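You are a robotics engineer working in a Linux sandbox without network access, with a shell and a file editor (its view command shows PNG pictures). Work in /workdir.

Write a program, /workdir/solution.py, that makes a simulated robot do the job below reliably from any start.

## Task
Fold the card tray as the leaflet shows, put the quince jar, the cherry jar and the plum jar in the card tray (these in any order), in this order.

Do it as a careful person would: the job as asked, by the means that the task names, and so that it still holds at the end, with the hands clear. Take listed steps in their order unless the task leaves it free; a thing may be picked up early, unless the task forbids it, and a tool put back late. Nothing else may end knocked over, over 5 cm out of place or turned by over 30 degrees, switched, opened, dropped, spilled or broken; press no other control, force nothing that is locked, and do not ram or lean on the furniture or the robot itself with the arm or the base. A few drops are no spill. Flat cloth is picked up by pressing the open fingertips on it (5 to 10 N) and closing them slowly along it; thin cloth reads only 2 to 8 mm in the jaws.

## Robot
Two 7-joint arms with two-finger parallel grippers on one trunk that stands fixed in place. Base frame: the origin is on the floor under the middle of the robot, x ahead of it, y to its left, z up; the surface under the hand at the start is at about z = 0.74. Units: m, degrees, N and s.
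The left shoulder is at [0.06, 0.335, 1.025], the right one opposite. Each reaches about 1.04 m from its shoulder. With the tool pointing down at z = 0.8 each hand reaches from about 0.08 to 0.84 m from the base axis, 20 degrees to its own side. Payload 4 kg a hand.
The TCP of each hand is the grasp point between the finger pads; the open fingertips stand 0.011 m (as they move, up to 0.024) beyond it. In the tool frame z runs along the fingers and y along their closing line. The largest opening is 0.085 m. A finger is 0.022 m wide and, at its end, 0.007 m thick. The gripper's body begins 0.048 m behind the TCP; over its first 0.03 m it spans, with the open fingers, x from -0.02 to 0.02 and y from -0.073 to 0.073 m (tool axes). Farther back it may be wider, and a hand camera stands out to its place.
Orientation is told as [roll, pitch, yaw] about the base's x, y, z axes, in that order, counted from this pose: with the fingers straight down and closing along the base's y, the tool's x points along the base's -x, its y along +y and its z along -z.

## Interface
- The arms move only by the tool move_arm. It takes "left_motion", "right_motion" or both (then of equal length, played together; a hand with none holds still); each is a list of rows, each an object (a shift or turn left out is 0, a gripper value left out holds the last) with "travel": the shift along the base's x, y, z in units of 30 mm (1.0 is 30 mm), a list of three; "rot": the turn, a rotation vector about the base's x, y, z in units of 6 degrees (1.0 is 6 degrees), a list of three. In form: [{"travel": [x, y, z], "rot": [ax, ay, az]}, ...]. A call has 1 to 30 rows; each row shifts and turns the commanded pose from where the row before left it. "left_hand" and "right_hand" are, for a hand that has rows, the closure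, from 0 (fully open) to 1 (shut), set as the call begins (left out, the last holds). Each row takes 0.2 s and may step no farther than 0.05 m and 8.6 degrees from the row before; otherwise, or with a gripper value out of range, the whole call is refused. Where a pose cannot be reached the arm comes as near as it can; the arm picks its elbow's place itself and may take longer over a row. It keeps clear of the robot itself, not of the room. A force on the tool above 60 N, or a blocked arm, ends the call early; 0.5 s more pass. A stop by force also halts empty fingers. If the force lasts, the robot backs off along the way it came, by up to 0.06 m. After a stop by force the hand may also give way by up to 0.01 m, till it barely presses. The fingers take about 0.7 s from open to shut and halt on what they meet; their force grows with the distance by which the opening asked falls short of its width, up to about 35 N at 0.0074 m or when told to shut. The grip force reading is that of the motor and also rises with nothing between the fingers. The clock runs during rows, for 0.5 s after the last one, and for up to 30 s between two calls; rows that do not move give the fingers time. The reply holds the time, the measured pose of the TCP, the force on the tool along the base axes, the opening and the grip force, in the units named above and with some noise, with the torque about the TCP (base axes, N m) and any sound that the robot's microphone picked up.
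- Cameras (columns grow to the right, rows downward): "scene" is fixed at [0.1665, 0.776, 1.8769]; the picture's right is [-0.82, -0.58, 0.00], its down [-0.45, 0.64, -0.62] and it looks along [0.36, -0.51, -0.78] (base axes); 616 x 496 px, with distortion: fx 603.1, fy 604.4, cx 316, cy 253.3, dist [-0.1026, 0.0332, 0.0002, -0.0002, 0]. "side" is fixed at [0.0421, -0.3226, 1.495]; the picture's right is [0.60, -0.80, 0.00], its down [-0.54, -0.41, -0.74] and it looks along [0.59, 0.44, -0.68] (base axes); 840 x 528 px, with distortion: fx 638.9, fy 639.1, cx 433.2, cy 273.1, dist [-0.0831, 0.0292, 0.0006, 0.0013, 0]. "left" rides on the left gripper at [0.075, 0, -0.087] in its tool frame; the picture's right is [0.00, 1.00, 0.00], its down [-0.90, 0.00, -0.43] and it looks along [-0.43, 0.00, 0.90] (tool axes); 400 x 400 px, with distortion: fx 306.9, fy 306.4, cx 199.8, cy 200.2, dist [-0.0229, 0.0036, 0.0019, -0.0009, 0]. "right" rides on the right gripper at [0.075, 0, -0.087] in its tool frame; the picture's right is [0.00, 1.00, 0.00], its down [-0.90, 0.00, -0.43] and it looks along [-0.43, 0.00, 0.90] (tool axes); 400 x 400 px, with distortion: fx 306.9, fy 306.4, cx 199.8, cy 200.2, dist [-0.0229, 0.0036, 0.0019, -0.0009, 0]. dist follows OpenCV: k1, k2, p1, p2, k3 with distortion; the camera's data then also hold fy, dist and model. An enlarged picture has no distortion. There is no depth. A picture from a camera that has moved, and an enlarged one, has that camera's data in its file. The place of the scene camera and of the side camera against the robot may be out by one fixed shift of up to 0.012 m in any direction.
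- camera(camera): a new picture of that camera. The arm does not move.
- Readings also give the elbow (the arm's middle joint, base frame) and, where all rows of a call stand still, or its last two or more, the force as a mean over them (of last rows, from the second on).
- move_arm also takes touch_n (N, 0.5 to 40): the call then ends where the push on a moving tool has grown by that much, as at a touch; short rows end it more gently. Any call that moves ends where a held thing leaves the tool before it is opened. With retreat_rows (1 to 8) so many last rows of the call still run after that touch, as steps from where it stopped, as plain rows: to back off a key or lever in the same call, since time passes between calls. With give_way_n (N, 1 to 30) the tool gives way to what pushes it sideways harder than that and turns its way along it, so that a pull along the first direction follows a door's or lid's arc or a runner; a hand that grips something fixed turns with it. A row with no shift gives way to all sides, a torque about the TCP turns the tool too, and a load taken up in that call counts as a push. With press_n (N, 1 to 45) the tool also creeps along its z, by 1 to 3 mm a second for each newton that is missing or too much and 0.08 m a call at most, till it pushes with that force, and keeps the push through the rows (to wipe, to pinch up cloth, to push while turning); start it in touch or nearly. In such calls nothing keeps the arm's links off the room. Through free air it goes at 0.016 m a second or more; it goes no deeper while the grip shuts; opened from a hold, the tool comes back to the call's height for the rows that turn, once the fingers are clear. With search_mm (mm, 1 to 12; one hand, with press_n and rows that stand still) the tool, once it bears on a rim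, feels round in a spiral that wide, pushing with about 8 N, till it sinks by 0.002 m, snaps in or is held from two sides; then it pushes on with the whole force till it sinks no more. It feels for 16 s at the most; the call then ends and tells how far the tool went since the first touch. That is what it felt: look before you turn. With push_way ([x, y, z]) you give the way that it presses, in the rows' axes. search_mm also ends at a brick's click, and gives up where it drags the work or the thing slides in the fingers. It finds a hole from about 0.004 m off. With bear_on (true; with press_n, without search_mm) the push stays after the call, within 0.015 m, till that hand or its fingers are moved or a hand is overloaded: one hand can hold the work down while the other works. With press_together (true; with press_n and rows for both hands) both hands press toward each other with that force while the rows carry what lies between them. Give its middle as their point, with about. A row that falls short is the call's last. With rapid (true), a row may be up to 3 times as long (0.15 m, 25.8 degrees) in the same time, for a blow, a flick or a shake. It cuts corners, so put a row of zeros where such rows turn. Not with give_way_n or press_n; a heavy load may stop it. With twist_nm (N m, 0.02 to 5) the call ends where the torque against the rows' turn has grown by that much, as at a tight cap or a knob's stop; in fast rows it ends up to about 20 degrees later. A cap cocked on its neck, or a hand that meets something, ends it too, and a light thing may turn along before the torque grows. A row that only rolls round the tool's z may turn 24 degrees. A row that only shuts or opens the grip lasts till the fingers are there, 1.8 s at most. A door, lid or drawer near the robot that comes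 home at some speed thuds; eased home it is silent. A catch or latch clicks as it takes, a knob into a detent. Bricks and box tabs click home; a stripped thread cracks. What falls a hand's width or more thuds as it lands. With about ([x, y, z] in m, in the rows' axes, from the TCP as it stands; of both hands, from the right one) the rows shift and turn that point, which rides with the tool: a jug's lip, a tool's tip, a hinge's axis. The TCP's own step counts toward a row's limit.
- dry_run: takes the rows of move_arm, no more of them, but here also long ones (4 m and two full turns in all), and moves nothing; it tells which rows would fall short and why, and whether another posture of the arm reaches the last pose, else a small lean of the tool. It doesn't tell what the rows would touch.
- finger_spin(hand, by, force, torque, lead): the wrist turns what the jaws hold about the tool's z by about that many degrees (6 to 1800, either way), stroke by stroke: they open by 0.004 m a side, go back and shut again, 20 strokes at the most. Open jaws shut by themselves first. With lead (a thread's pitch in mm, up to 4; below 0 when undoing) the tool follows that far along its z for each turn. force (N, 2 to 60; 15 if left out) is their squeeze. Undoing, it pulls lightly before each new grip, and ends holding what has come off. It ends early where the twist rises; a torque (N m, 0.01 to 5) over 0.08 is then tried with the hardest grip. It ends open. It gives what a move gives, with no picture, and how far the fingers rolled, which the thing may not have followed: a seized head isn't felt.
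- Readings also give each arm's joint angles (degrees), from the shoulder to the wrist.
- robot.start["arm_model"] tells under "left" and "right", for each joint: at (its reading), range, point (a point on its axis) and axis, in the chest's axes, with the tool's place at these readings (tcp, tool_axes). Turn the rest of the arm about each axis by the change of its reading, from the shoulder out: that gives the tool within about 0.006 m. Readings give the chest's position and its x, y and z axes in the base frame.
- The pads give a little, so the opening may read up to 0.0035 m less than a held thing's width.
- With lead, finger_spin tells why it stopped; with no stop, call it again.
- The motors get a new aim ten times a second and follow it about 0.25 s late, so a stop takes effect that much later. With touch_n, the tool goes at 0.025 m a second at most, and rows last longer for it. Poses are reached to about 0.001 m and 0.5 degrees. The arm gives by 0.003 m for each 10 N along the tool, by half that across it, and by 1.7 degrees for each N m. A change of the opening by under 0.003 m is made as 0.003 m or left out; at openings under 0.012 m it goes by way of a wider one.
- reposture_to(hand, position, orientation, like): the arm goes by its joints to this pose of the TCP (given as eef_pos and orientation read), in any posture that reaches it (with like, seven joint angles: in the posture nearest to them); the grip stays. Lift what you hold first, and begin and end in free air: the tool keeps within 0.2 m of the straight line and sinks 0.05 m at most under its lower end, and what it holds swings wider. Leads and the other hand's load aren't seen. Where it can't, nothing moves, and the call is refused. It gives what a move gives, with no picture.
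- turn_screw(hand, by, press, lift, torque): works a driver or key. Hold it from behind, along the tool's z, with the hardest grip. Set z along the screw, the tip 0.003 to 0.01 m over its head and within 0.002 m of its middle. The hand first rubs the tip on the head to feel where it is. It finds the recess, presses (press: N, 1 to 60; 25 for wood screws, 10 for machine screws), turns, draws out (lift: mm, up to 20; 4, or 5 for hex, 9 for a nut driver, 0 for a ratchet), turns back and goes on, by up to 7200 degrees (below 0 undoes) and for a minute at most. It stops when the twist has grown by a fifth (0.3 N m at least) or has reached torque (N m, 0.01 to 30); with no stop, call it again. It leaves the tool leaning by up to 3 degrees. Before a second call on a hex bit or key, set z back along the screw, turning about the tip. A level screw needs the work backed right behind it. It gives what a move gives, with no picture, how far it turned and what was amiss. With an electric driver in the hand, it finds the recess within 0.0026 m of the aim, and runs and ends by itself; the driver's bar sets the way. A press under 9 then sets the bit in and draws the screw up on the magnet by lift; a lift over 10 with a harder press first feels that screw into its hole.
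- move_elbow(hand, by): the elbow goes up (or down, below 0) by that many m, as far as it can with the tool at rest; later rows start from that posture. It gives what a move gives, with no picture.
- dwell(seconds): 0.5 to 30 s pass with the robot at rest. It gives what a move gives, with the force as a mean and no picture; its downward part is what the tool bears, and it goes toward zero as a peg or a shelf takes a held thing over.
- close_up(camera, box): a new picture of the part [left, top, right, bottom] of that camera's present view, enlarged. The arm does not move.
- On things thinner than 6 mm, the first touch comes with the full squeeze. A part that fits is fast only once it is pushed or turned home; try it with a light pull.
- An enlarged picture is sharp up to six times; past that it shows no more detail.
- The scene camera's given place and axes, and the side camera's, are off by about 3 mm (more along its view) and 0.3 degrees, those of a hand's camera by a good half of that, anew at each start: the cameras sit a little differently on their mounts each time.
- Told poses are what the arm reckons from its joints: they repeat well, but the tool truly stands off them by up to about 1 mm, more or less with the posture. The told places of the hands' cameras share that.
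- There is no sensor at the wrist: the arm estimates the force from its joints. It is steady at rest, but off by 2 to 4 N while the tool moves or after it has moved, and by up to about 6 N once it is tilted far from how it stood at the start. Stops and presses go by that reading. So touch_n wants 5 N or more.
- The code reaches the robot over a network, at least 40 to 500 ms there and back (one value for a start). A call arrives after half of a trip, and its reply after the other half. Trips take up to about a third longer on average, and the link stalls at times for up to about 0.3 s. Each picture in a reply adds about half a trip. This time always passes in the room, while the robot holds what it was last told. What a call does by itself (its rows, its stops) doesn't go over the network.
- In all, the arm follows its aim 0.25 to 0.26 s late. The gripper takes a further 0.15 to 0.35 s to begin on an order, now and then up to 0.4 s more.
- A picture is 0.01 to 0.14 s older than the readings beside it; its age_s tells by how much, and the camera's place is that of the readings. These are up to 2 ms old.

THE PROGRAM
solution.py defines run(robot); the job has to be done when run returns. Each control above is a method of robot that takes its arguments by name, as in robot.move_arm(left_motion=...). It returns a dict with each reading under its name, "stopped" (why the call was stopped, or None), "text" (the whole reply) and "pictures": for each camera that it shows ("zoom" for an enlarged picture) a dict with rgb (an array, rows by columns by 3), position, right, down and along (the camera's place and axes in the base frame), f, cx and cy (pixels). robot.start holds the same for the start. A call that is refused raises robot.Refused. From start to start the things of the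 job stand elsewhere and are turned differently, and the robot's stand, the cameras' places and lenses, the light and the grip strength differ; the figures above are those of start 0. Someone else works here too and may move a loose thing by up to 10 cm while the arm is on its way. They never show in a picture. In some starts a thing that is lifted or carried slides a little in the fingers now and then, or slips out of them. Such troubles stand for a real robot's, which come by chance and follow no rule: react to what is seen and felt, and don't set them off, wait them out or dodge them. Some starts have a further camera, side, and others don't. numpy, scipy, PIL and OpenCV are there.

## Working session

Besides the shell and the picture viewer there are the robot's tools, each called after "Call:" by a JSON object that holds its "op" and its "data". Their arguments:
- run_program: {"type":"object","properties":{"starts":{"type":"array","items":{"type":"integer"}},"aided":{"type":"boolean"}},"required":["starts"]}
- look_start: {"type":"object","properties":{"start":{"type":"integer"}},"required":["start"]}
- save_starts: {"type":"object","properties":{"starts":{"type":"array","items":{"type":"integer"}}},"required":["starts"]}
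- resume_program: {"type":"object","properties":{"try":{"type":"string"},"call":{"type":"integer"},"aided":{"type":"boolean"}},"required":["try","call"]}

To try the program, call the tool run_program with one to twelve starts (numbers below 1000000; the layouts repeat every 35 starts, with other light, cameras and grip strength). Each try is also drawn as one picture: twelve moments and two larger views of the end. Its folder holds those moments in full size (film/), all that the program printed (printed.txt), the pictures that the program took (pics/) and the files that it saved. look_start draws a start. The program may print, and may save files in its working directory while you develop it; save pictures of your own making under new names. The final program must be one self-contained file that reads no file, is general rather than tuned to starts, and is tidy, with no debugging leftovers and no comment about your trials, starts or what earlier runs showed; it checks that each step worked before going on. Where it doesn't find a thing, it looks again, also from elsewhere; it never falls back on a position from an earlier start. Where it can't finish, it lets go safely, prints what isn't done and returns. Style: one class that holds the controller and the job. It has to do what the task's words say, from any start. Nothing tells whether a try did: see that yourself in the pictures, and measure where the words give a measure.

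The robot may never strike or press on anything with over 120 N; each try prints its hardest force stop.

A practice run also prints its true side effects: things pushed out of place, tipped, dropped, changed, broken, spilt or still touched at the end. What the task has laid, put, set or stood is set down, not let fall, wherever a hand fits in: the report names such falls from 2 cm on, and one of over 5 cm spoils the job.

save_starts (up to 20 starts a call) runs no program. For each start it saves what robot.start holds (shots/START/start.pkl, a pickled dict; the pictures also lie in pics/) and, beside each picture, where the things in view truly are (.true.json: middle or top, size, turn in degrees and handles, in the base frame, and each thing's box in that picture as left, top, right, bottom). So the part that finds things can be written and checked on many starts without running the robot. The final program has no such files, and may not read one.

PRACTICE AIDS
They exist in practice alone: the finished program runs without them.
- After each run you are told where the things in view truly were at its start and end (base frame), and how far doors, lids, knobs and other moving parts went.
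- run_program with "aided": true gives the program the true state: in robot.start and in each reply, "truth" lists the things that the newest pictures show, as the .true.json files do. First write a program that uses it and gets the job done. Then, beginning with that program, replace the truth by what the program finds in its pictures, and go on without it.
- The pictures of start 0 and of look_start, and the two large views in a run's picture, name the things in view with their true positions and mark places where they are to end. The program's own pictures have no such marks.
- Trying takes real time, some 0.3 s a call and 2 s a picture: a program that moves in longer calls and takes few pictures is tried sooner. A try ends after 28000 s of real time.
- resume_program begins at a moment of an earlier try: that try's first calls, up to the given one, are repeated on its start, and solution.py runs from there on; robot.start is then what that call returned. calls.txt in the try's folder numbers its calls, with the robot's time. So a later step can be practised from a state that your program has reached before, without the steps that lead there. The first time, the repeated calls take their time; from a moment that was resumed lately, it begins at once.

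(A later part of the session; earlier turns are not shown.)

```bash
cd /workdir; cat src/40_fold.py src/60_job.py
```

```text
    # ------------------------------------------------------------------ working on the tray

    def tool(self, hand, across, along, height, lean=0.0, yaw=0.0, width=0.0, offset=0.0):
        """The pose with the fingertips at this place of the tray; the wrist leans to the hand's end."""
        side, axes = SIDE[hand], turn("z", self.state["yaw"])
        point = axes @ [across, side * along, height] + [self.state["x"], self.state["y"], 0]
        return self.tip_at(point, axes @ turn("x", -side * lean) @ turn("z", side * yaw) @ TOOL_DOWN, width, side * offset)

    def pushing(self, hand, pose, across=0.0, along=0.0, down=0.0, width=0.0):
        """The command for pushing from this pose with a force given in the tray's axes."""
        return self.loaded(hand, pose, turn("z", self.state["yaw"]) @ [across, SIDE[hand] * along, -down], width)

    def expect(self, **angles):
        """Note the angles at which all creases of these kinds should now stand."""
        self.state.update({name: float(angles[name[0]]) for name in self.state if name[0] in angles})

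    def rise(self, *hands, height=150.0):
        """Let go of any hold slowly and lift these hands straight up, clear of tray and jars."""
        for hand in hands:
            if hand in self.holds:
                position, rotation = self.holds.pop(hand)
                self.go(hand, (position, rotation), (position + [0, 0, 25], rotation), step=5)
            position, rotation = self.aim[hand]
            missing = height - (position + rotation[:, 2] * self.finger_length(0))[2]
            if missing > 1:
                self.go(hand, (position + [0, 0, missing], rotation), step=30)

    def stand_by(self, hand):
        self.rise(hand)
        self.go(hand, self.overhead(hand, -40, 220, 170), width=0)

    def hold(self, hand, across, along, lean, height=CARD, force=35.0):
        """Pin the card to the table with the shut fingers."""
        def spot(above):
            return self.tool(hand, across, along, height + above + 7 * cos_sin(lean)[1], lean)

        self.rise(hand)
        self.go(hand, spot(140 - height), spot(90 - height), width=0)
        self.settle(hand)
        if self.go(hand, spot(8), step=8, touch=10):
            raise RuntimeError("something is in the way of the hand that is to hold the card")
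        self.holds[hand], self.held_at = spot(0), self.frame()
        self.go(hand, spot(0), self.pushing(hand, spot(0), down=force), step=5, pause=1)
        if self.force(hand)[2] < force / 2:
            raise RuntimeError("the hand that is to hold the card has not met it")

    def hold_floor(self, hand):
        """Hold the tray by its floor, so that the other hand can work at its own end."""
        if hand not in self.holds:
            self.stand_by(OTHER[hand])
            self.hold(hand, 0, 35, 10)

    def work_frame(self):
        """Where the blank is folded: square to the table's edge, and within reach of both hands."""
        return np.array([self.table_edge + WORK_FROM_EDGE, WORK_ASIDE, 0.0])

    def notch(self, hand, frame, gap=0.0):
        """Where this hand's fingertips fit into a corner between end flap and ear; the two lie diagonally."""
        across = SIDE[hand] * np.copysign(63.7 + 12.7 + gap, self.state["yaw"])
        return turn("z", frame[2])[:2, :2] @ [across, SIDE[hand] * (181.5 + 12.7 + gap)] + frame[:2]

    def slide_blank(self):
        """Catch the flat blank by two opposite corners and slide it to where it is folded."""
        start, goal = self.frame(), self.work_frame()

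        def corners(share, height, gap, down=0.0):
            frame = start + (goal - start) * share
            return {hand: self.loaded(hand, self.upright(hand, *self.notch(hand, frame, gap), height, 45 + side * frame[2]),
                                      (0, 0, -down)) for hand, side in SIDE.items()}

        def follow(stations, **options):
            return self.move({hand: [station[hand] for station in stations] for hand in SIDE}, **options)

        self.rise(*SIDE)
        follow([corners(0, 150, 6), corners(0, 90, 6)], widths=dict.fromkeys(SIDE, 0))
        self.settle(*SIDE)
        if self.misfit([self.without_jars(self.snap(hand)) for hand in SIDE]) > 0.03:
            raise RuntimeError("the blank has been moved")
        if follow([corners(0, 8, 6)], step=8, touch=12):
            raise RuntimeError("something is in the way of the hands that are to slide the blank")
        follow([corners(0, 0, 6, 2), corners(0, 0, 1, 2)], step=4, pause=1)
        count = int(max(np.linalg.norm((goal - start)[:2]) / 8, abs(start[2]) / 2, 2))
        follow([corners(share, 0, 1, 2) for share in np.linspace(0, 1, count)], step=14, pause=1)
        follow([corners(1, 1, 5), corners(1, 15, 6)], step=5)
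        self.state.update(zip(("x", "y", "yaw"), goal))
        self.rise(*SIDE)

    def break_wall_crease(self, hand, wall):
        """Give a flat long wall its first bend: pin it, and lever the rest of the blank up by its other edge.

        The finger gets its purchase where that edge overhangs the table, or already stands up.
        """
        helper, side = OTHER[hand], -wall
        self.stand_by(hand)
        self.hold(helper, 100 if wall == FAR else -86, 25, 30)
        self.look(hand)
        c, s = cos_sin(max(self.state["wall", side], 0))
        run, lift = 2 * WALL_CREASE + WALL_HEIGHT * c, WALL_HEIGHT * s
        radius, rest = np.hypot(run, lift), np.degrees(np.arctan2(lift, run))
        depth, squeeze = (14, 12) if side == NEAR else (lift - 1.5, 8)

        def finger(distance, height):
            return self.tool(hand, side * (distance - WALL_CREASE + 11), 20, height)

        def arc(angle, force=squeeze, gap=0.0):
            c, s = cos_sin(angle + rest)
            raising = 2.2 * min(1, angle / 15)
            pose = finger((radius - 0.5 + gap) * c, radius * s - depth)
            return self.pushing(hand, pose, wall * (force * c + raising * s), 0, force * s - raising * c)

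        self.go(hand, finger(run + 7, 130), finger(run + 7, lift + 15))
        if self.go(hand, finger(run + 7, lift - depth), step=5, touch=14):
            raise RuntimeError("the finger did not get past the blank's edge")
        brace = self.pushing(helper, self.holds[helper], side * squeeze * 0.4, 0, 35)
        self.move({hand: [arc(0)], helper: [brace]}, step=4, pause=1)
        self.go(hand, *map(arc, np.r_[np.linspace(0, 15, 11), np.linspace(17, 48, 14), np.linspace(48, 20, 15)]), step=10)
        self.move({hand: [arc(20, 0, gap=15)], helper: [self.pushing(helper, self.holds[helper], down=20)]}, step=5)
        self.go(hand, finger(run + 20, 130))
        self.rise(helper)
        self.stand_by(helper)
        self.state["wall", wall] = 20.0
        self.look(hand, {("wall", wall): (0, 50), ("wall", side): (0, 60)})

    def raise_wall(self, hand, wall):
        """Push a long wall up and far over, so that it springs back to about upright."""
        rest, most = self.state["wall", wall], 133

        def finger(distance, height, along=20):
            return self.tool(hand, wall * (WALL_CREASE + distance + 11), along, height)

        def push(angle, share=1.0):
            c, s = cos_sin(angle)
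            if angle < 90:
                pose = finger(WALL_HEIGHT * c + 1.5 * s, max(4, WALL_HEIGHT * s - 13))
                return self.pushing(hand, pose, -wall * share * 390 / (WALL_HEIGHT * s + 20 * c))
            return self.pushing(hand, finger(50 * c + 1.5 * s, 1.5 + 50 * s), -wall * 7 * s * share, 0, -7 * c * share)

        c, s = cos_sin(rest)
        outside = WALL_HEIGHT * c + 10
        self.go(hand, finger(outside, 130, 140), finger(outside, 130), finger(outside, max(4, WALL_HEIGHT * s - 13)))
        self.go(hand, *map(push, np.arange(rest, most + 1, (most - rest) / 20)), step=8, pause=16)
        self.go(hand, *(push(angle, (angle - 85) / (most - 85)) for angle in np.linspace(most, 85, 9)),
                finger(14, 52), finger(28, 52), step=6)
        self.go(hand, finger(32, 130), finger(32, 130, 140))
        self.state["wall", wall] = 73.0

    def fold_ear(self, hand, wall):
        """Sweep an ear round with the side of the shut fingers, far past square."""
        def sweep(angle, height=35.0, gap=0.0):
            c, s = cos_sin(angle)
            across = WALL_CREASE - 44 * s + (1.5 + gap) * c + 11 * np.clip(4 * c, -1, 1)
            along = EAR_CREASE + 44 * c + (1.5 + gap) * s + 12.5 * np.clip(4 * s, -1, 1)
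            return self.tool(hand, wall * across, along, height)

        rest = max(self.state["ear", hand, wall] - 10, 0)
        gap = 12 + 30 * cos_sin(min(self.state["wall", wall], 90))[0]
        self.go(hand, sweep(rest, 130, gap), sweep(rest, gap=gap))
        self.go(hand, *map(sweep, np.linspace(rest, 142, 18)), step=10, pause=18)
        self.go(hand, *map(sweep, np.linspace(142, 80, 10)), sweep(75, gap=5), sweep(65, gap=12), step=6)
        self.go(hand, sweep(65, 130, 12))
        self.state["ear", hand, wall] = 74.0

    def curl_flap(self, hand):
        """Bend the flat end flap's last panel up by its tab, so that a finger fits under it."""
        def finger(along, height):
            return self.tool(hand, 34, along + 7, height)

        def arc(angle, force=12.0, down=0.0, gap=0.0):
            c, s = cos_sin(angle)
            raising = 2.2 * min(1, angle / 30)
            pose = finger(190 + (66.5 + gap) * c, (66.5 + gap) * s)
            return self.pushing(hand, pose, 0, -force * c - raising * s, force * s - raising * c + down)

        self.go(hand, finger(268, 130), finger(265, 10))
        self.go(hand, self.pushing(hand, finger(261, 0), down=3), arc(0, down=3), step=4, pause=2)
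        self.go(hand, *map(arc, np.linspace(0, 60, 15)), step=7, pause=10)
        self.go(hand, arc(60, 3), arc(40, 0, gap=3), arc(30, 0, gap=20), step=8)
        self.state["inner", hand] = 25.0
        self.look(hand, {("inner", hand): (0, 60)})

    def finger_edge(self, hand, along, height, lean=0.0):
        """The pose with the inner edge of the shut fingertips at this place over the tray's axis."""
        return self.tool(hand, 0, along, height, lean, offset=-7)

    def behind_flap(self, hand, angle, radius=None, lean=None, gap=0.0):
        """The pose with the fingertips behind the end flap, at this bearing from its root."""
        radius = np.interp(angle, [5, 45, 110], [111, 105, 102]) if radius is None else radius
        lean = np.interp(angle, [40, 110], [35, 5]) if lean is None else lean
        c, s = cos_sin(angle)
        return self.finger_edge(hand, OUTER_CREASE + radius * c + gap, CARD / 2 + radius * s, lean)

    def get_behind_flap(self, hand):
        """Come in low from outside, under the flap's curled end; returns the bearing reached."""
        bearing = max(self.state["outer", hand] - 15, 5)
        along = OUTER_CREASE + 111 * cos_sin(bearing)[0] + 26
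        height = CARD / 2 + 111 * cos_sin(bearing)[1]
        self.go(hand, self.finger_edge(hand, along + 5, 150, 20), self.finger_edge(hand, along + 5, height + 25, 35))
        self.go(hand, self.finger_edge(hand, along, height, 35), self.behind_flap(hand, bearing), step=7)
        return bearing

    def raise_flap(self, hand):
        """Swing the end flap up against the ears; it springs back to about half way."""
        bearing = self.get_behind_flap(hand)
        self.go(hand, *(self.behind_flap(hand, angle) for angle in np.linspace(bearing, 116, 20)), step=12, pause=15)
        self.go(hand, *(self.behind_flap(hand, angle) for angle in np.linspace(116, 60, 11)),
                self.behind_flap(hand, 55, gap=25), step=12)
        self.state["outer", hand] = 48.0
        self.look(hand, {("outer", hand): (0, 80), ("inner", hand): (0, 60)})

    def draw_walls_in(self, hand):
        """Press on both ears at this end and draw them together, till the long walls stand just short of upright.

        Leaning out, the walls would lift their ears under an end's top strip; leaning in, they would
        bar its way. The press stays light, since open fingers curl inward under more.
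        """
        def on_ears(along, height, width=FULL_OPEN):
            return self.tool(hand, 0, along, height, yaw=90, width=width)

        grip = np.clip(60 + 1.6 * ((self.state["wall", NEAR] + self.state["wall", FAR]) / 2 - 72), 54, 76)
        self.rise(hand, height=170)
        self.go(hand, on_ears(100, 170), on_ears(100, 90), width=FULL_OPEN)
        self.settle(hand)
        self.go(hand, on_ears(131, 82), step=15)
        self.go(hand, self.pushing(hand, on_ears(131, 67), down=8, width=FULL_OPEN),
                self.pushing(hand, on_ears(121, 67), along=-2, down=10, width=FULL_OPEN), step=4)
        for width, height in np.linspace((FULL_OPEN, 67), (grip, 61.5), 3)[1:]:
            self.go(hand, self.pushing(hand, on_ears(121, height, width), down=12, width=width), width=width, pause=2)
        self.holds[hand], self.held_at = on_ears(121, 63, grip), self.frame()
        self.expect(wall=89, ear=87)

    def leave_ears(self, hand):
        position, rotation = self.holds.pop(hand)
        self.go(hand, (position, rotation), (position + [0, 0, 12], rotation), step=4)
        self.go(hand, self.tool(hand, 0, 95, 90, yaw=90), self.tool(hand, 0, 95, 170, yaw=90), step=20)

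    def break_top_crease(self, hand):
        """Stand the flap up against the ears and bend its narrow top strip over them."""
        bearing = self.get_behind_flap(hand)
        self.go(hand, *(self.behind_flap(hand, angle) for angle in np.linspace(bearing, 90, 11)), step=15)
        self.go(hand, self.behind_flap(hand, 88, 92, 10), self.behind_flap(hand, 86, 80, 5),
                self.behind_flap(hand, 93, 80, 0), step=6, pause=1)
        for angle in np.linspace(15, 62, 5):
            (c, s), force = cos_sin(angle), min(8, angle / 4)
            pose = self.finger_edge(hand, 122.2 - 17.5 * s, 64.4 + 17.5 * c)
            self.go(hand, self.pushing(hand, pose, 0, -force * c, force * s), step=3)
        for along, height, inward, down in ((109, 70, 5, 12), (108, 68, 4, 15), (108, 66.5, 3, 18), (108, 65.8, 1, 24)):
            pose = self.pushing(hand, self.finger_edge(hand, along, height), 0, -inward, down)
            self.go(hand, pose, step=3, pause=15 * (down > 20))
        self.go(hand, *(self.finger_edge(hand, *place) for place in ((108, 68), (112, 74), (135, 78), (175, 75), (190, 110))),
                step=6)
        self.state.update({("outer", hand): 50.0, ("top", hand): 55.0, ("inner", hand): 27.0})
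        self.look(hand, {("outer", hand): (20, 80), ("inner", hand): (0, 80)})

    def roll_end(self, hand):
        """Take the flap between the fingers and pinch it shut low down, so that its tabs reach their slots.

        The outer pad goes a little past the wall's place, which is sure to bring the wall home against the ears.
        True if the end is then seen to stay shut.
        """
        def outer_pad(along, height, lean=0.0, width=54.0):
            return self.tool(hand, 0, along, height, lean, width=width, offset=width / 2)

        self.go(hand, outer_pad(205, 150, 30), outer_pad(205, 95, 30), width=54, pause=2)
        sweep = (182, 68, 30), (168, 48, 30), (152, 51, 30), (138, 53, 30), (123, 54, 30), (121.5, 51, 20), (121.5, 45, 0)
        self.go(hand, *(outer_pad(*place) for place in sweep), step=8)
        for width, height in ((51, 30), (45, 22), (38, 15), (30, 10), (24, 9), (19, 9), (15, 9), (11, 9), (8, 9)):
            lean = -4 * (width < 35)
            self.go(hand, outer_pad(122.5 - 38 * cos_sin(lean)[1], height, lean, width), width=width, step=3, pause=2)
        for width, height in ((14, 9), (26, 9), (50, 12), (66, 16), (82, 22)):
            self.go(hand, outer_pad(124.5 + 0.2 * width, height, 0, width), width=width, pause=2)
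        self.go(hand, outer_pad(141, 150, 0, 82), step=15)
        self.look(hand, {("outer", hand): (30, 90)})
        return self.state["outer", hand] > 84 and self.state["top", hand] + self.state["inner", hand] > 160

    def press_end(self, hand):
        """Press on a rolled end, which drives its tabs home, and keep holding the tray there."""
        self.hold(hand, 0, 119, 0, height=66, force=28)

    # ------------------------------------------------------------------ the job

    def blank_placed(self):
        if max(self.state["wall", NEAR], self.state["wall", FAR]) > 8:
            return True
        return np.all(abs(self.frame() - self.work_frame()) < [7, 15, 5])

    def place_blank(self):
        if not self.calibrated:
            self.calibrate()
        if not self.blank_placed():
            self.slide_blank()
            self.stand_by("right")
            self.look("left")

    def raise_walls(self, hand):
        self.hold_floor(OTHER[hand])
        self.look(hand)
        for wall in (FAR, NEAR):
            if self.state["wall", wall] < 62:
                self.raise_wall(hand, wall)
        self.look(hand, {("wall", wall): (0, 100) for wall in (NEAR, FAR)})

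    def fold_ears(self, hand):
        self.take_over(hand)
        for wall in (NEAR, FAR):
            if self.state["ear", hand, wall] < 60:
                self.fold_ear(hand, wall)
        self.look(hand, {("ear", hand, wall): (0, 100) for wall in (NEAR, FAR)})

    def take_over(self, hand):
        """Have the other hand hold the floor, and look where that leaves the tray."""
        if OTHER[hand] not in self.holds:
            self.hold_floor(OTHER[hand])
            self.look(hand)

    def lift_end(self, hand):
        self.take_over(hand)
        if self.state["inner", hand] < 14:
            self.curl_flap(hand)
        if self.state["inner", hand] >= 14:
            self.raise_flap(hand)

    def lock_end(self, hand):
        """Roll one end over its ears and drive its tabs into the floor."""
        helper = OTHER[hand]
        if not self.locked:
            self.stand_by(hand)
            self.look(helper, {("wall", wall): (60, 100) for wall in (NEAR, FAR)})
            self.draw_walls_in(helper)
        elif helper not in self.holds:
            self.stand_by(hand)
            self.press_end(helper)
        if self.state["top", hand] + self.state["inner", hand] < 60:
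            self.look(hand, {("outer", hand): (20, 80)})
            self.break_top_crease(hand)
        if self.roll_end(hand):
            self.press_end(hand)
        if not self.locked:
            self.leave_ears(helper)

    def note_locked(self, hand):
        free = self.free_creases()
        self.locked.add(hand)
        self.state.update(dict.fromkeys(set(free) - set(self.free_creases()), 90.0))
        self.clicks = 0

    def next_step(self):
        """The first thing that is not done yet, as (what it is, method, arguments); None at the end."""
        state = self.state
        if self.lost:
            return "look the table over", self.survey, ()
        if len(self.locked) < 2:
            for name in sorted(self.jars, key=lambda name: -abs(self.jars[name][1] - state["y"])):
                if self.in_the_way(self.jars[name]) and name in self.fallen:
                    return f"stand the {name} jar up", self.stand_up, (name,)
                if self.in_the_way(self.jars[name]):
                    return f"move the {name} jar aside", self.park_jar, (name,)
            if not (self.calibrated and self.blank_placed()):
                return "slide the blank into place", self.place_blank, ()
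            for wall, word in ((FAR, "far"), (NEAR, "near")):
                if state["wall", wall] < 9:
                    return f"crease the {word} wall", self.break_wall_crease, ("left", wall)
            if min(state["wall", NEAR], state["wall", FAR]) < 62:
                return "raise the long walls", self.raise_walls, ("left",)
            for hand in ("left", "right"):
                if min(state["ear", hand, NEAR], state["ear", hand, FAR]) < 60 and state["outer", hand] < 30:
                    return f"fold the {hand} ears in", self.fold_ears, (hand,)
            for hand in ("right", "left"):
                if state["outer", hand] < 30:
                    return f"raise the {hand} end wall", self.lift_end, (hand,)
            for hand in ("left", "right"):
                if hand not in self.locked:
                    return f"roll and lock the {hand} end", self.lock_end, (hand,)
        waiting = sorted((name for name in self.jars if not self.in_tray(name)),
                         key=lambda name: (self.outside(self.jars[name]) > 0, name not in self.fallen, abs(self.free_berth(name))))
        steps = [(f"stand the {name} jar up", self.stand_up, (name,)) if name in self.fallen else
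                 (f"put the {name} jar in the tray", self.load_jar, (name,)) for name in waiting]
        steps += [(f"find the {name} jar", self.survey, ()) for name in JARS if name not in self.jars]
        return min(steps, key=lambda step: self.tries[step[0]] // 2, default=None)

    def withdraw(self):
        """Get both hands off whatever they touch, the working one first; a jar in hand is set down."""
        hand = self.carrying
        if hand and self.opening(hand) > 2 * JAR_RADIUS - 10:
            self.attempt("set the jar down", self.put_back, hand)
        self.carrying = None
        for hand in sorted(SIDE, key=lambda hand: hand in self.holds):
            if hand not in self.holds:
                self.settle(hand)
            if 2 < self.opening(hand) < FULL_OPEN - 5 and hand not in self.holds:
                self.attempt("open the fingers", self.go, hand, width=min(self.opening(hand) + 20, FULL_OPEN), pause=4)
            self.attempt("lift a hand", self.rise, hand)
            self.attempt("draw a hand back", self.stand_by, hand)

    def attempt(self, words, method, *arguments, **options):
        try:
            method(*arguments, **options)
        except (RuntimeError, self.robot.Refused) as trouble:
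            print(f"Could not {words}: {trouble}")
            return False
        return True

    def run(self):
        while (step := self.next_step()) is not None:
            words, method, arguments = step
            self.tries[words] += 1
            if self.tries[words] > (15 if self.lost else 6):
                print("Not done, nor anything after it:", words)
                break
            if not self.attempt(words, method, *arguments):
                self.withdraw()
                self.lost = True
            if method == self.lock_end and self.clicks >= 2:
                self.note_locked(*arguments)
        self.withdraw()


def run(robot):
    TrayJob(robot).run()
```

```bash
cd /workdir; cat src/50_jars.py; ls dev; cat dev/off.py; cat dev/full.py; cat dev/e33.py
```

```text
    # ------------------------------------------------------------------ jars

    def spare_reach(self, hand, tcp, rotation):
        """How much farther the arm could stretch in this pose."""
        shoulder = (np.array(self.robot.start["arm_model"][hand]["point"][1]) + self.reply["chest position"]) * 1000
        wrist = tcp - rotation[:, 2] * (WRIST_TO_TIP - self.finger_length(0))
        return WRIST_REACH - np.linalg.norm(wrist + TABLE_TOP - shoulder, axis=-1)

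    def gap_at(self, places, name, side_of):
        """How far these places are from the other jars and from the locked tray's walls.

        Behind a wall, as seen from the place side_of, the gap counts as negative.
        """
        gaps = self.outside(places) * np.sign(self.outside(side_of)) if self.locked else np.full(places.shape[:-1], np.inf)
        for other, there in self.jars.items():
            if other != name:
                gaps = np.minimum(gaps, np.linalg.norm(places - there, axis=-1) - JAR_RADIUS - 15 * (other in self.fallen))
        return gaps

    def grasp_margin(self, hand, name, tcp, rotation, width=FULL_OPEN):
        """The least room, to things around and to the end of the arm's reach, for taking a jar so."""
        outline = tcp + HAND_OUTLINE @ rotation.T
        low = outline[outline[:, 2] < JAR_HEIGHT + 10, :2]
        return min(self.room_at(outline).min() - 10, self.gap_at(low, name, tcp[:2]).min() - 5 + (FULL_OPEN - width) / 2,
                   self.spare_reach(hand, tcp, rotation), self.spare_reach(hand, tcp - 100 * rotation[:, 2], rotation))

    def choose_grasp(self, hand, name, height=GRIP_HEIGHT, yaws=(60, 90, 30, 10, 120, 150)):
        """The tool's turn for taking a jar: upright if that fits, else leaning toward the robot."""
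        tcp, choices = np.r_[self.jars[name], height], []
        for lean in (0, 12, 24, 34):
            for yaw in yaws:
                rotation = turn("z", SIDE[hand] * yaw) @ turn("y", -lean if yaw <= 90 else lean) @ TOOL_DOWN
                choices.append((min(self.grasp_margin(hand, name, tcp, rotation), 10) - 0.05 * lean, rotation))
        return max(choices, key=lambda choice: choice[0])[1]

    def hand_for(self, place):
        return "left" if place[1] > self.state["y"] / 2 else "right"

    def in_the_way(self, places, margin=0.0):
        """Whether jars at these places would hinder the sliding or the folding of the blank."""
        start, goal = self.frame(), self.frame() if self.blank_placed() else self.work_frame()
        across, along = np.moveaxis(abs(self.in_frame(places, goal)) - margin, -1, 0)
        hinders = ((across < 68) & (along < 405)) | ((across < 200) & (along < 275))
        for frame in np.linspace(start, goal, 12):
            hinders |= self.on_blank(places, frame, JAR_RADIUS + 8 + margin)
            for hand in SIDE:
                hinders |= np.linalg.norm(places - self.notch(hand, frame), axis=-1) < 95 + margin
        return hinders

    def parking_place(self, hand, name):
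        """The nearest free and handy place on the table that this jar can go to in a straight line."""
        start, places = self.jars[name], MAP[::4, ::4].reshape(-1, 2)
        tcps = np.c_[places, np.full(len(places), GRIP_HEIGHT + 100)]
        good = (ndimage.binary_erosion(self.bare, np.ones((45, 45)))[::4, ::4].ravel() & ~self.in_the_way(places, 25)
                & (self.room_at(places) > 85) & (self.spare_reach(hand, tcps, TOOL_DOWN) > 15)
                & (SIDE[hand] * (places[:, 1] - self.state["y"]) > 0))
        places = places[good]
        if not len(places):
            raise RuntimeError(f"there is no free place for the {name} jar")
        ways = start + (places - start) * np.linspace(0, 1, 25)[:, None, None]
        costs = np.linalg.norm(places - start, axis=1) + 150 * self.blocked(name, ways)
        costs += 20 * np.maximum(min(self.room_at(start), 75) - self.room_at(ways).min(0), 0)
        costs += 1000 * (self.gap_at(places, name, places) < 78)
        return places[np.argmin(costs)]

    def blocked(self, name, ways):
        """Whether a jar has to be lifted over something on these ways from its place."""
        gaps = self.gap_at(ways, name, self.jars[name])
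        return gaps.min(0) < np.minimum(gaps[0] - 3, 65)

    def near_jar(self, hand, name):
        """Lower the open hand round a jar by stages, looking at each; False if the jar has moved."""
        rotation = self.choose_grasp(hand, name)

        def above(distance):
            return np.r_[self.jars[name], GRIP_HEIGHT] - distance * rotation[:, 2], rotation

        self.rise(hand, height=130)
        cramped = self.grasp_margin(hand, name, above(0)[0], rotation) < 0
        self.go(hand, above(120), above(90), width=FULL_OPEN, pause=1)
        self.settle(hand)
        expected = self.jars[name]
        if name not in self.note_jars([self.snap(hand)]):
            raise RuntimeError(f"the {name} jar is not where it was")
        if np.linalg.norm(self.jars[name] - expected) > 15:
            return False
        self.go(hand, above(75), above(50), width=NARROW_OPEN if cramped else FULL_OPEN)
        if not self.lid_at(hand, self.jars[name]):
            return False
        if self.go(hand, above(0), step=10, touch=12):
            raise RuntimeError(f"the fingers met something on their way to the {name} jar")
        return self.lid_at(hand, self.jars[name])

    def take_jar(self, hand, name):
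        for _ in range(5):
            if self.hand_for(self.jars[name]) != hand:
                raise RuntimeError(f"the {name} jar has been moved over to the other hand's side")
            if self.near_jar(hand, name):
                break
        else:
            raise RuntimeError(f"the {name} jar does not stay in one place")
        self.grip(hand, name, 2 * JAR_RADIUS)

    def grip(self, hand, name, width):
        self.go(hand, width=0, pause=5)
        if abs(self.opening(hand) - width) > 6:
            raise RuntimeError(f"the fingers have not closed on the {name} jar")
        self.carrying, self.taken_from = hand, self.aim[hand]
        self.loaded_jars.discard(name)

    def carry(self, hand, *waypoints, **options):
        touched = self.go(hand, *waypoints, **{"step": 20, **options})
        if self.opening(hand) < 2 * JAR_RADIUS - 10:
            raise RuntimeError("the jar has slipped out of the fingers")
        return touched

    def set_down(self, hand, height):
        """Lower the jar till it bears, as it should at this height; a touch above that has to be felt twice."""
        position, rotation = self.aim[hand]
        felt = np.inf
        for _ in range(4):
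            self.carry(hand, (np.r_[position[:2], height - 8], rotation), step=4, touch=10)
            felt, last = self.pose(hand)[0][2] - height, felt
            if felt < 3 or abs(felt - last) < 3:
                break
        if felt > 30:
            raise RuntimeError("the jar met something on its way down")

    def let_go(self, hand, width=FULL_OPEN):
        self.carrying = None
        self.go(hand, width=width, pause=4)
        position, rotation = self.aim[hand]
        self.go(hand, (position - 60 * rotation[:, 2], rotation), step=12)
        self.rise(hand)

    def put_back(self, hand):
        """Return the jar in hand to where it was taken from."""
        (position, rotation), (tcp, grasp) = self.aim[hand], self.taken_from
        height = GRIP_HEIGHT + JAR_HEIGHT + 25
        self.carry(hand, (np.r_[position[:2], height], rotation), (np.r_[tcp[:2], height], grasp))
        self.set_down(hand, tcp[2])
        self.let_go(hand)

    def shift_jar(self, hand, name, place, spin=0.0):
        """Carry the jar in hand to this place on the table, no higher than need be, and leave it there."""
        tcp, rotation = self.aim[hand]
        lift = JAR_HEIGHT + 20 if self.blocked(name, np.linspace(self.jars[name], place, 25)) else 22
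        self.carry(hand, (tcp + [0, 0, lift], rotation), (np.r_[place, tcp[2] + lift], turn("z", spin) @ rotation))
        self.set_down(hand, tcp[2])
        self.let_go(hand)
        self.jars[name] = place

    def park_jar(self, name):
        """Stand a jar aside, where it is out of the way and easy to take again."""
        hand = self.hand_for(self.jars[name])
        if hand in self.holds or OTHER[hand] not in self.holds:
            self.stand_by(OTHER[hand])
        self.take_jar(hand, name)
        self.shift_jar(hand, name, self.parking_place(hand, name))
        if name not in self.note_jars([self.snap(hand)]):
            raise RuntimeError(f"the {name} jar does not stand where it was put")

    def study_fallen(self, hand, name):
        """Look at a lying jar from right above to note its middle; returns the bearing of its lid."""
        rotation = turn("z", SIDE[hand] * 135) @ TOOL_DOWN
        self.rise(hand)
        for _ in range(4):
            expected = self.jars[name]
            self.go(hand, (np.r_[expected, 160] - 45 * rotation[:, 0], rotation), width=FULL_OPEN, pause=1)
            view = self.snap(hand)
            if name in self.note_jars([view]):
                raise RuntimeError(f"the {name} jar is standing after all")
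            score, heading, self.jars[name] = self.match_fallen(view, expected)
            if score > 0.75 and np.linalg.norm(self.jars[name] - expected) < 10:
                return heading
        raise RuntimeError(f"it is not clear how the {name} jar lies")

    def take_fallen(self, hand, name, tcp, rotation, size=2 * JAR_RADIUS, width=FULL_OPEN):
        def above(distance):
            return tcp - distance * rotation[:, 2], rotation

        self.go(hand, above(150), above(75), width=width)
        self.settle(hand)
        self.go(hand, above(0), step=8, touch=20)
        if np.linalg.norm(self.pose(hand)[0] - tcp) > 18:
            raise RuntimeError(f"the fingers met something on their way to the {name} jar")
        self.grip(hand, name, size)

    def lay_clear(self, hand, name):
        """Take a lying jar by its sides or its ends, and lay it where it can be swung upright.

        The grasp with more room comes first; if that has failed, the other one.
        """
        place, heading = self.swinging_place(hand, name), self.study_fallen(hand, name)
        grasps = []
        for quarter, size, height, widths in ((0, 2 * JAR_RADIUS, JAR_RADIUS + 4, (FULL_OPEN, NARROW_OPEN)),
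                                              (90, JAR_HEIGHT, JAR_RADIUS + 14, (FULL_OPEN,))):
            yaw = (SIDE[hand] * heading + quarter + 8) % 180 - 8
            rotation, choices = self.choose_grasp(hand, name, height, [yaw]), []
            for width in widths:
                for shift in np.linspace(-1, 1, 5) * ((width - size) / 2 - 3):
                    tcp = np.r_[self.jars[name], height] + shift * rotation[:, 1]
                    merit = min(self.grasp_margin(hand, name, tcp, rotation, width), 8) + 0.1 * (width - size - abs(shift))
                    choices.append((merit, (tcp, rotation, size, width), SIDE[hand] * (90 - quarter - yaw)))
            grasps.append(max(choices, key=lambda choice: choice[0]))
        _, grasp, spin = sorted(grasps, key=lambda choice: -choice[0])[self.tries[name] % 2]
        self.tries[name] += 1
        self.take_fallen(hand, name, *grasp)
        self.shift_jar(hand, name, place, spin)

    def swinging_place(self, hand, name):
        """A place beyond the tray's end with room for the hand to lean far to the left and to the right."""
        places = np.array([(self.table_edge + across, self.state["y"] + SIDE[hand] * along)
                           for across in range(60, 300, 10) for along in (310, 350, 390)])
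        strips = places[:, None] + [(x, y) for x in (-60, 0, 60) for y in range(-160, 161, 40)]
        margins = np.minimum(self.gap_at(strips, name, strips) - 15, self.room_at(strips) - 15).min(1)
        for lean in (-45, 45):
            spare = self.spare_reach(hand, np.c_[places, np.full(len(places), 70)], turn("x", lean) @ TOOL_DOWN)
            margins = np.minimum(margins, np.minimum(spare - 25, 350 - spare))
        if margins.max() < 0:
            raise RuntimeError(f"there is no room to stand the {name} jar up")
        return places[np.argmax(np.minimum(margins, 25) - 0.02 * np.linalg.norm(places - self.jars[name], axis=1))]

    def stand_up(self, name):
        """Lay a fallen jar clear, take it leaning toward its lid, and swing the hand as far the other way."""
        hand = self.hand_for(self.jars[name])
        self.stand_by(OTHER[hand])
        self.lay_clear(hand, name)
        heading = self.study_fallen(hand, name)
        axes = turn("z", heading)
        upright = turn("z", SIDE[hand] * (SIDE[hand] * heading % 180)) @ TOOL_DOWN
        before, after = (axes @ turn("y", lean) @ axes.T @ upright for lean in (45, -45))
        tcp = np.r_[self.jars[name], JAR_RADIUS + 3] + axes[:, 0] * (GRIP_HEIGHT - JAR_HEIGHT / 2 - 4)
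        self.take_fallen(hand, name, tcp, before)
        self.carry(hand, (tcp + [0, 0, 38], before), (tcp + [0, 0, 38], after))
        self.set_down(hand, GRIP_HEIGHT - 4)
        self.let_go(hand)
        self.go(hand, self.upright(hand, *tcp[:2], 170, 90))
        if name not in self.note_jars([self.snap(hand)]):
            raise RuntimeError(f"the {name} jar does not stand where it was put")

    def outside(self, places):
        """How far these places lie outside the folded tray's walls; negative within them."""
        return (abs(self.in_frame(places, self.frame())) - [WALL_CREASE, 118]).max(-1)

    def in_tray(self, name):
        """Whether this jar has been set down in the tray, and was last seen standing there."""
        return name in self.loaded_jars - self.fallen and self.outside(self.jars[name]) < 8 - JAR_RADIUS

    def free_berth(self, name):
        """How far along the tray this jar goes: the jars keep the order in which they stand."""
        alongs = {other: self.in_frame(place, self.frame())[1] for other, place in self.jars.items()}
        berths = [-JAR_PITCH, 0.0, JAR_PITCH]
        for other in filter(self.in_tray, self.jars):
            berths.remove(min(berths, key=lambda berth: abs(berth - alongs[other])))
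        waiting = sorted((other for other in self.jars if not self.in_tray(other)), key=alongs.get)
        return berths[waiting.index(name)]

    def load_jar(self, name):
        """Lift a jar over the wall and set it down on the tray's floor.

        A jar that has fallen into the tray, or that only a leaning hand can take, is first stood aside.
        """
        hand = self.hand_for(self.jars[name])
        if self.outside(self.jars[name]) < 0 or self.choose_grasp(hand, name)[2, 2] > -0.99:
            return self.park_jar(name)
        self.stand_by(OTHER[hand])
        berth = self.free_berth(name)

        def over_berth(height):
            return self.tool(hand, 0, SIDE[hand] * berth, GRIP_HEIGHT + height - self.finger_length(0), yaw=90)

        self.take_jar(hand, name)
        tcp, rotation = self.aim[hand]
        lift = JAR_HEIGHT + 22
        self.carry(hand, (tcp + [0, 0, lift], rotation), over_berth(lift))
        self.set_down(hand, GRIP_HEIGHT + CARD)
        self.let_go(hand, 72)
        self.loaded_jars.add(name)
        self.jars[name] = over_berth(0)[0][:2]
        if name not in self.note_jars([self.snap(hand)]) | self.look(hand):
            raise RuntimeError(f"the {name} jar does not stand where it was put")

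build.sh
collect.py
colstat.py
drops.py
e1.py
e10.py
e11.py
e12.py
e13.py
e14.py
e15.py
e16.py
e17.py
e18.py
e19.py
e2.py
e20.py
e21.py
e22.py
e23.py
e24.py
e25.py
e26.py
e27.py
e28.py
e29.py
e3.py
e30.py
e31.py
e32.py
e33.py
e4.py
e5.py
e6.py
e7.py
e8.py
e9.py
ed.py
fitk.py
full.py
handview.py
kin.py
lib.py
ly.py
ly2.py
mk.sh
off.py
ortho.py
plan_view.py
r1.py
reach.py
refit.py
replay.py
res.py
res.sh
resume.py
sheet.py
t1.py
t49.py
t49b.py
t49c.py
t49d.py
t49e.py
topple.py
wrap.py
"""offline helpers: replay fits"""
import sys,glob,pickle,types,time,numpy as np
src=''.join(open(f).read() for f in sorted(glob.glob('/workdir/src/[0-9]*.py')))
M=types.ModuleType('M'); exec(compile(src,'sol','exec'),M.__dict__)
np.set_printoptions(precision=1,suppress=True,linewidth=220)
ORDER=[('wall',-1),('wall',1),('ear','left',-1),('ear','left',1),('ear','right',-1),('ear','right',1),('outer','left'),('top','left'),('inner','left'),('outer','right'),('top','right'),('inner','right')]
ABB=dict(zip(ORDER,'NW FW LNE LFE RNE RFE LO LT LI RO RT RI'.split()))
START=pickle.load(open('/workdir/shots/0/start.pkl','rb'))
class Fake:
    start=START
    def camera(s,camera): return {'pictures':{camera:s.p},'text':''}
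def job(): return M.TrayJob(Fake())
def views(j,shots):
    o=[]
    for h,p in shots: j.robot.p=p; o.append(j.snap(h))
    return o
def load(path):
    f=open(path,'rb'); o=[]
    while True:
        try: o.append(pickle.load(f))
        except EOFError: return o
def fits(run): return [(d.split('/')[-2],)+r for d in sorted(glob.glob(f'/workdir/runs/{run}*/')) if glob.glob(d+'fits.pkl') for r in load(d+'fits.pkl')]
def err(st,T):
    if not T: return ' '.join(f"{ABB[k]}={st[k]:.0f}" for k in ORDER if abs(st[k])>1)
    return f"err({st['x']-T['x']:.1f},{st['y']-T['y']:.1f},{st['yaw']-T['yaw']:.1f}) "+' '.join(f"{ABB[k]}={st[k]:.0f}/{T[k]:.0f}" for k in ORDER if k in T and abs(T[k]-st[k])>3.5)
def overlay(j,vs,shots,path):
    import cv2
    ims=[]
    for v,(h,p) in zip(vs,shots):
        d=j.draw(v,j.state,j.visible_strips(v,j.state),1)
        a=np.dstack([v['card']*v['known'],d*v['known'],0.4*(1-v['known'])])*255
        ims.append(np.vstack([np.asarray(p['rgb']),a.astype(np.uint8)]))
    cv2.imwrite(path,np.hstack(ims)[...,::-1])
def run(robot):
    DevJob(robot).run()
from off import *
for held in (20,0.3):
  M.HELD=held; E=[]
  for run in ('064_start8','064_start11','064_start13'):
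    j=job(); out=[]
    for name,n,shots,before,changed,T,after in fits(run):
        if not changed or len(shots)>4 or before['wall',1]<60 or before['outer','left']>80: continue
        j.jars=before.pop('JARS',{}); j.state=dict(before); j.holds={'x':1}; vs=views(j,shots); ok=j.fit_tray(vs,changed)
        e=(j.state['x']-T['x'],j.state['y']-T['y'],j.state['yaw']-T['yaw']); E.append(e); out.append(f"{e[1]:.1f}/{before['y']-T['y']:.1f}"+('' if ok else '!'))
    print(held,run,*out)
  print(np.mean(E,0),np.std(E,0))
```

```bash
cd /workdir; cat dev/wrap.py dev/build.sh; ls runs | tail; ls runs/078_start53 runs/078_start54; grep -E "^(FIT|STEP|FAIL|CAL|MOVED)" runs/078_start53/log.txt | tail -40 | cut -c1-220
```

```text
# ======================= practice wrapper
import pickle, time, sys
np.set_printoptions(precision=1, suppress=True, linewidth=250)
def log(*a):
    with open('log.txt','a') as f: print(*a,file=f)
ORDER=[('wall',-1),('wall',1),('ear','left',-1),('ear','left',1),('ear','right',-1),('ear','right',1),('outer','left'),('top','left'),('inner','left'),('outer','right'),('top','right'),('inner','right')]
ABB=dict(zip(ORDER,'NW FW LNE LFE RNE RFE LO LT LI RO RT RI'.split()))
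class Spy:
    def __init__(s,robot,job): s._r=robot; s._j=job; s.start=robot.start; s.Refused=robot.Refused; s.n=0
    def __getattr__(s,k):
        f=getattr(s._r,k)
        def g(**a):
            r=f(**a); s.n+=1; s._j.note(r)
            if k=='camera': s._j.shots.append((a['camera'],dict(r['pictures'][a['camera']])))
            return r
        return g
class DevJob(TrayJob):
    def __init__(s,robot):
        s.doing=''; s.T={}; s.fresh=set(); s.shots=[]; s.t0=time.time()
        TrayJob.__init__(s,Spy(robot,s)); s.note(robot.start)
    def note(s,r):
        t=r.get('truth')
        if t:
            if isinstance(t,dict): t=t['things']
            for x in t:
                o=s.T.get(x['name'])
                if o and (x['name'].endswith('jar') or x['name']=='card tray') and not s.carrying and 'slide' not in s.doing and np.linalg.norm(np.subtract(o['centre'],x['centre'])[:2])>0.02: log('MOVED',s.robot.n,x['name'],o['centre'],x['centre'],o['yaw'],x['yaw'])
            s.fresh={x['name'] for x in t}; s.T.update({x['name']:x for x in t})
    def truth(s):
        T=s.T
        if 'card tray' not in T: return {}
        t=T['card tray']; flip=t['yaw']>0
        o={'x':t['centre'][0]*1000,'y':t['centre'][1]*1000,'yaw':t['yaw']%180-90,'z':t['centre'][2]*1000-740,'tilt':t['tilt']}
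        W={-1:'back' if flip else 'front',1:'front' if flip else 'back'}; H={h:OTHER[h] if flip else h for h in SIDE}
        for k in ORDER:
            n='card tray '+(f'{W[k[1]]} wall' if k[0]=='wall' else f'{H[k[1]]} {W[k[2]]} ear' if k[0]=='ear' else H[k[1]]+{'outer':' outer wall','top':' wall top','inner':' inner wall'}[k[0]])
            if n in T: o[k]=T[n]['now']; o['fresh',k]=n in s.fresh
        for j in JARS:
            if j+' jar' in T: o[j]=np.array(T[j+' jar']['centre'])*1000-TABLE_TOP; o['tilt',j]=T[j+' jar']['tilt']
        return o
    def tline(s):
        t=s.truth()
        if not t: return ''
        return ' '.join((f"{ABB[k]}={t[k]:.1f}" if s.doing in('roll_end',) and k[0] in('outer','top','inner') else f"{ABB[k]}={t[k]:.0f}")+('' if t['fresh',k] else '?') for k in ORDER if k in t and abs(t[k])>1)+f" |{t['x']-s.state['x']:.0f},{t['y']-s.state['y']:.0f},{t['z']:.0f} a{t['yaw']-s.state['yaw']:.0f}"+(f" t{t['tilt']}" if t['tilt'] else '')+''.join(f" {j[0]}z{t[j][2]-36:.0f}t{t['tilt',j]}" for j in JARS if j in t and (t[j][2]>42 or t['tilt',j]))
    def send(s,routes,widths,touch):
        f=sys._getframe(1)
        while f.f_code.co_name in('send','move','go','carry','follow'): f=f.f_back
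        s.doing=f.f_code.co_name
        try: return TrayJob.send(s,routes,widths,touch)
        finally:
            r=s.reply; F=turn('z',s.state['yaw']); o=f"[{s.robot.n}] {f.f_code.co_name} "
            for h in routes:
                tip=(s.fingertip(h)-[s.state['x'],s.state['y'],0])@F
                o+=f"{h[0].upper()}({tip[0]:.0f},{tip[1]:.1f},{tip[2]:.1f}) F({','.join('%.0f'%x for x in s.force(h)@F)}) "+(f"w{s.opening(h):.0f} " if s.opening(h)>1.5 else '')
            extra=[l for l in r['text'].split('\n') if not l.startswith(('left_','right_','time_s','chest','left joints','right joints','stopped in'))]
            log(o,s.tline(),(r['stopped'] or '').split(';')[0].replace('the force on the tool changed by as much as was asked','touch').replace('the held thing left the tool','LEFT').replace('stopped in ',''),*extra)
    def fit_tray(s,views,changed=None):
        before=dict(s.state); t=time.time(); ok=TrayJob.fit_tray(s,views,changed); T=s.truth()
        with open('fits.pkl','ab') as f: pickle.dump((s.robot.n,s.shots[-len(views):],{**before,'JARS':dict(s.jars)},changed,T,dict(s.state)),f)
        o=f"FIT {ok} mis{s.misfit([s.without_jars(v) for v in views]):.4f} {time.time()-t:.1f}s {s.frame()} "
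        if T: o+=f"err({s.state['x']-T['x']:.1f},{s.state['y']-T['y']:.1f},{s.state['yaw']-T['yaw']:.1f}) "
        log(o+' '.join(f"{ABB[k]}={s.state[k]:.0f}"+(f"/{T[k]:.0f}" if k in T and abs(T[k]-s.state[k])>2.5 else '') for k in ORDER if abs(s.state[k])>1 or abs(T.get(k,0))>2.5))
        return ok
    def spot_jar(s,name,views):
        p=TrayJob.spot_jar(s,name,views); T=s.truth()
        if p is not None and name in T and np.linalg.norm(p-T[name][:2])>(4 if len(views)==1 else 10): log('JARERR',len(views),name,p,T[name])
        return p
    def next_step(s):
        st=TrayJob.next_step(s); T=s.truth()
        with open('state.pkl','ab') as f: pickle.dump((s.robot.n,st and st[0],{k:v for k,v in s.__dict__.items() if k in KEEP}),f)
        log('STEP',s.robot.n,f"t={s.reply['time_s']:.0f}/{time.time()-s.t0:.0f}",st and st[0],'edge',s.table_edge,' '.join(f"{j[0]}{p}".replace('. ',' ') for j,p in s.jars.items()),*[f'{j} TILT {T["tilt",j]}' for j in JARS if T.get(('tilt',j))])
        return st
    def attempt(s,words,method,*a,**k):
        try: method(*a,**k)
        except (RuntimeError,s.robot.Refused) as e:
            log('FAIL',s.robot.n,words,e); print('Could not',words,e); return False
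        return True
    def calibrate(s):
        TrayJob.calibrate(s); T=s.truth()
        log('CAL',*[np.round([s.state['mount',h,i]*(10 if i>2 else 1) for i in range(6)],1) for h in SIDE],T and (round(s.state['x']-T['x'],1),round(s.state['y']-T['y'],1)))
KEEP='fallen loaded_jars tries held_at taken_from clicks aim holds table_colour state jars locked lost calibrated table_edge clearance bare carrying T'.split()
def resumed(robot):
    j=DevJob(robot); n,d=SAVED
    j.__dict__.update(d); j.note(robot.start); j.robot.n=n
    return j
#!/bin/bash
# build.sh [wrapper.py]  -> solution.py
cd /workdir; cat src/[0-9]*.py > solution.py
[ -n "$1" ] && cat dev/wrap.py dev/$1 >> solution.py
python3 -m py_compile solution.py
072_start49
073_start49
074_start49
075_start49
076_start49
077_start49
078_start52
078_start53
078_start54
078_start56
runs/078_start53:
calls.txt
film
film.png
fits.pkl
log.txt
pics
printed.txt
solution.py
state.pkl

runs/078_start54:
calls.txt
film
film.png
fits.pkl
log.txt
pics
printed.txt
solution.py
state.pkl
FIT True mis0.0034 0.4s [525.4  67.1  -1. ] err(1.4,0.1,-0.0) NW=86 FW=92 LNE=84 LFE=89 RNE=87/84 RFE=87 LO=42 LT=0/4 LI=26/22 RO=49 RI=27
FIT True mis0.0024 0.6s [525.5  67.5  -0.9] err(1.5,0.5,0.1) NW=87 FW=92 LNE=87 LFE=90/88 RNE=87 RFE=87 LO=53/50 LT=48 LI=21 RO=49 RI=27
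FIT True mis0.0017 0.8s [526.1  64.9  -0.5] err(2.1,-2.1,0.5) NW=85 FW=89 LNE=87/90 LFE=90 RNE=87/82 RFE=87/83 LO=89 LT=91/80 LI=89/100 RO=49/38 RI=27
STEP 310 t=657/1427 roll and lock the right end edge 400.0 q[616.6 384 ] c[ 558.1 -425.3] p[ 727.7 -361.4]
FIT False mis0.1195 2.4s [526.1  64.9  -0.5] err(2.1,-1.1,0.5) NW=90/87 FW=90 LNE=90 LFE=90 RNE=87/82 RFE=87/83 LO=90 LT=90/93 LI=90/87 RO=49/37 RI=27
FIT False mis0.1255 5.3s [526.1  64.9  -0.5] err(2.1,-1.1,0.5) NW=90/87 FW=90 LNE=90 LFE=90 RNE=87/82 RFE=87/83 LO=90 LT=90/93 LI=90/87 RO=49/37 RI=27
FAIL 318 roll and lock the right end the tray is not where it was, or not in the shape it should have
STEP 322 t=682/1487 look the table over edge 400.0 q[616.6 384 ] c[ 560.2 -426.6] p[ 727.7 -361.4]
FIT True mis0.0181 19.0s [524.6  65.4  -0.8] err(0.6,-0.6,0.2) NW=90/87 FW=90 LNE=90 LFE=90 RNE=83 RFE=84 LO=90 LT=90 LI=90/87 RO=37 RT=6/1 RI=22/25
STEP 335 t=699/1531 roll and lock the right end edge 400.0 q[618.4 384.5] c[ 560.7 -426.4] p[ 731  -360.1]
FIT False mis0.0254 2.7s [524.6  65.4  -0.8] err(0.6,-0.6,0.2) NW=90/87 FW=90 LNE=90 LFE=90 RNE=83 RFE=84 LO=90 LT=90/93 LI=90/87 RO=37 RT=6/1 RI=22/25
FIT False mis0.0211 5.2s [524.6  65.4  -0.8] err(-0.4,-0.6,0.2) NW=90/87 FW=90 LNE=90 LFE=90 RNE=83 RFE=84 LO=90 LT=90/93 LI=90/87 RO=37 RT=6/1 RI=22/25
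FAIL 347 roll and lock the right end the tray is not where it was, or not in the shape it should have
STEP 351 t=756/1631 look the table over edge 400.0 q[618.4 384.5] c[ 560.3 -426.7] p[ 731  -360.1]
FIT True mis0.0174 16.7s [524.7  65.5  -0.7] err(0.7,-0.5,0.3) NW=90/87 FW=90 LNE=90 LFE=90 RNE=83 RFE=84 LO=90 LT=90 LI=90/87 RO=37 RT=6/1 RI=21/25
STEP 364 t=773/1672 roll and lock the right end edge 400.0 q[618.6 385.1] c[ 560.9 -426.2] p[ 730.9 -360.1]
FIT False mis0.0339 2.5s [524.7  65.5  -0.7] err(0.7,-0.5,0.3) NW=90/87 FW=90 LNE=90 LFE=90 RNE=83 RFE=84 LO=90 LT=90/93 LI=90/87 RO=37 RT=6/1 RI=21/25
FIT False mis0.0266 5.4s [524.7  65.5  -0.7] err(0.7,-0.5,0.3) NW=90/87 FW=90 LNE=90 LFE=90 RNE=83 RFE=84 LO=90 LT=90/93 LI=90/87 RO=37 RT=6/1 RI=21/25
FAIL 376 roll and lock the right end the tray is not where it was, or not in the shape it should have
STEP 380 t=829/1769 look the table over edge 400.0 q[618.6 385.1] c[ 559.8 -425.6] p[ 730.9 -360.1]
FIT True mis0.0169 16.6s [524.7  65.8  -0.8] err(0.7,-1.2,0.2) NW=90/87 FW=90 LNE=90 LFE=90 RNE=84 RFE=84 LO=90 LT=90 LI=90/87 RO=37 RT=6/1 RI=21/25
STEP 393 t=845/1812 roll and lock the right end edge 400.0 q[618.6 384.7] c[ 560.5 -426.5] p[ 730.9 -360.3]
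FIT False mis0.0332 2.5s [524.7  65.8  -0.8] err(0.7,-1.2,0.2) NW=90/87 FW=90 LNE=90 LFE=90 RNE=84 RFE=84 LO=90 LT=90 LI=90/87 RO=37 RT=6/1 RI=21/25
FIT False mis0.0257 4.8s [524.7  65.8  -0.8] err(0.7,-1.2,0.2) NW=90/87 FW=90 LNE=90 LFE=90 RNE=84 RFE=84 LO=90 LT=90 LI=90/87 RO=37 RT=6/1 RI=21/25
FAIL 405 roll and lock the right end the tray is not where it was, or not in the shape it should have
STEP 409 t=900/1915 look the table over edge 400.0 q[618.6 384.7] c[ 560.6 -425.9] p[ 730.9 -360.3]
FIT True mis0.0169 16.1s [524.8  65.5  -0.7] err(0.8,-1.5,0.3) NW=90/87 FW=90 LNE=90 LFE=90 RNE=83 RFE=84 LO=90 LT=90 LI=90/87 RO=37 RT=6/1 RI=21/25
STEP 422 t=917/1958 roll and lock the right end edge 400.0 q[618.6 385.3] c[ 560.5 -426.8] p[ 730.9 -360.3]
FIT False mis0.0313 2.7s [524.8  65.5  -0.7] err(0.8,-1.5,0.3) NW=90/87 FW=90 LNE=90 LFE=90 RNE=83 RFE=84 LO=90 LT=90 LI=90/87 RO=37 RT=6/1 RI=21/25
FIT False mis0.0243 5.6s [524.8  65.5  -0.7] err(0.8,-1.5,0.3) NW=90/87 FW=90 LNE=90 LFE=90 RNE=83 RFE=84 LO=90 LT=90 LI=90/87 RO=37 RT=6/1 RI=21/25
FAIL 434 roll and lock the right end the tray is not where it was, or not in the shape it should have
STEP 438 t=971/2057 look the table over edge 400.0 q[618.6 385.3] c[ 559.8 -425.8] p[ 723.6 -358.9]
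FIT True mis0.0152 17.1s [524.4  65.4  -0.7] err(0.4,-1.6,0.3) NW=90/87 FW=90 LNE=90 LFE=90 RNE=84 RFE=85 LO=90 LT=90 LI=90/87 RO=37 RT=7/1 RI=20/25
STEP 451 t=986/2098 roll and lock the right end edge 400.0 q[618.3 384.5] c[ 560.4 -426.5] p[ 730.7 -360.3]
FIT False mis0.0315 2.7s [524.4  65.4  -0.7] err(0.4,-1.6,0.3) NW=90/87 FW=90 LNE=90 LFE=90 RNE=84 RFE=85 LO=90 LT=90 LI=90/87 RO=37 RT=7/1 RI=20/25
FIT False mis0.0249 6.1s [524.4  65.4  -0.7] err(0.4,-1.6,0.3) NW=90/87 FW=90 LNE=90 LFE=90 RNE=84 RFE=85 LO=90 LT=90 LI=90/87 RO=37 RT=7/1 RI=20/25
FAIL 463 roll and lock the right end the tray is not where it was, or not in the shape it should have
STEP 467 t=1040/2197 look the table over edge 400.0 q[618.3 384.5] c[ 560.7 -426.8] p[ 730.7 -360.3]
FIT True mis0.0150 18.4s [524.4  65.7  -0.6] err(0.4,-1.3,0.4) NW=90/87 FW=90 LNE=90 LFE=90 RNE=83 RFE=84 LO=90 LT=90 LI=90/87 RO=37 RT=7/1 RI=19/25
STEP 480 t=1056/2239 roll and lock the right end edge 400.0 q[618.2 384.6] c[ 560.6 -426.5] p[ 731.1 -360.1]
```

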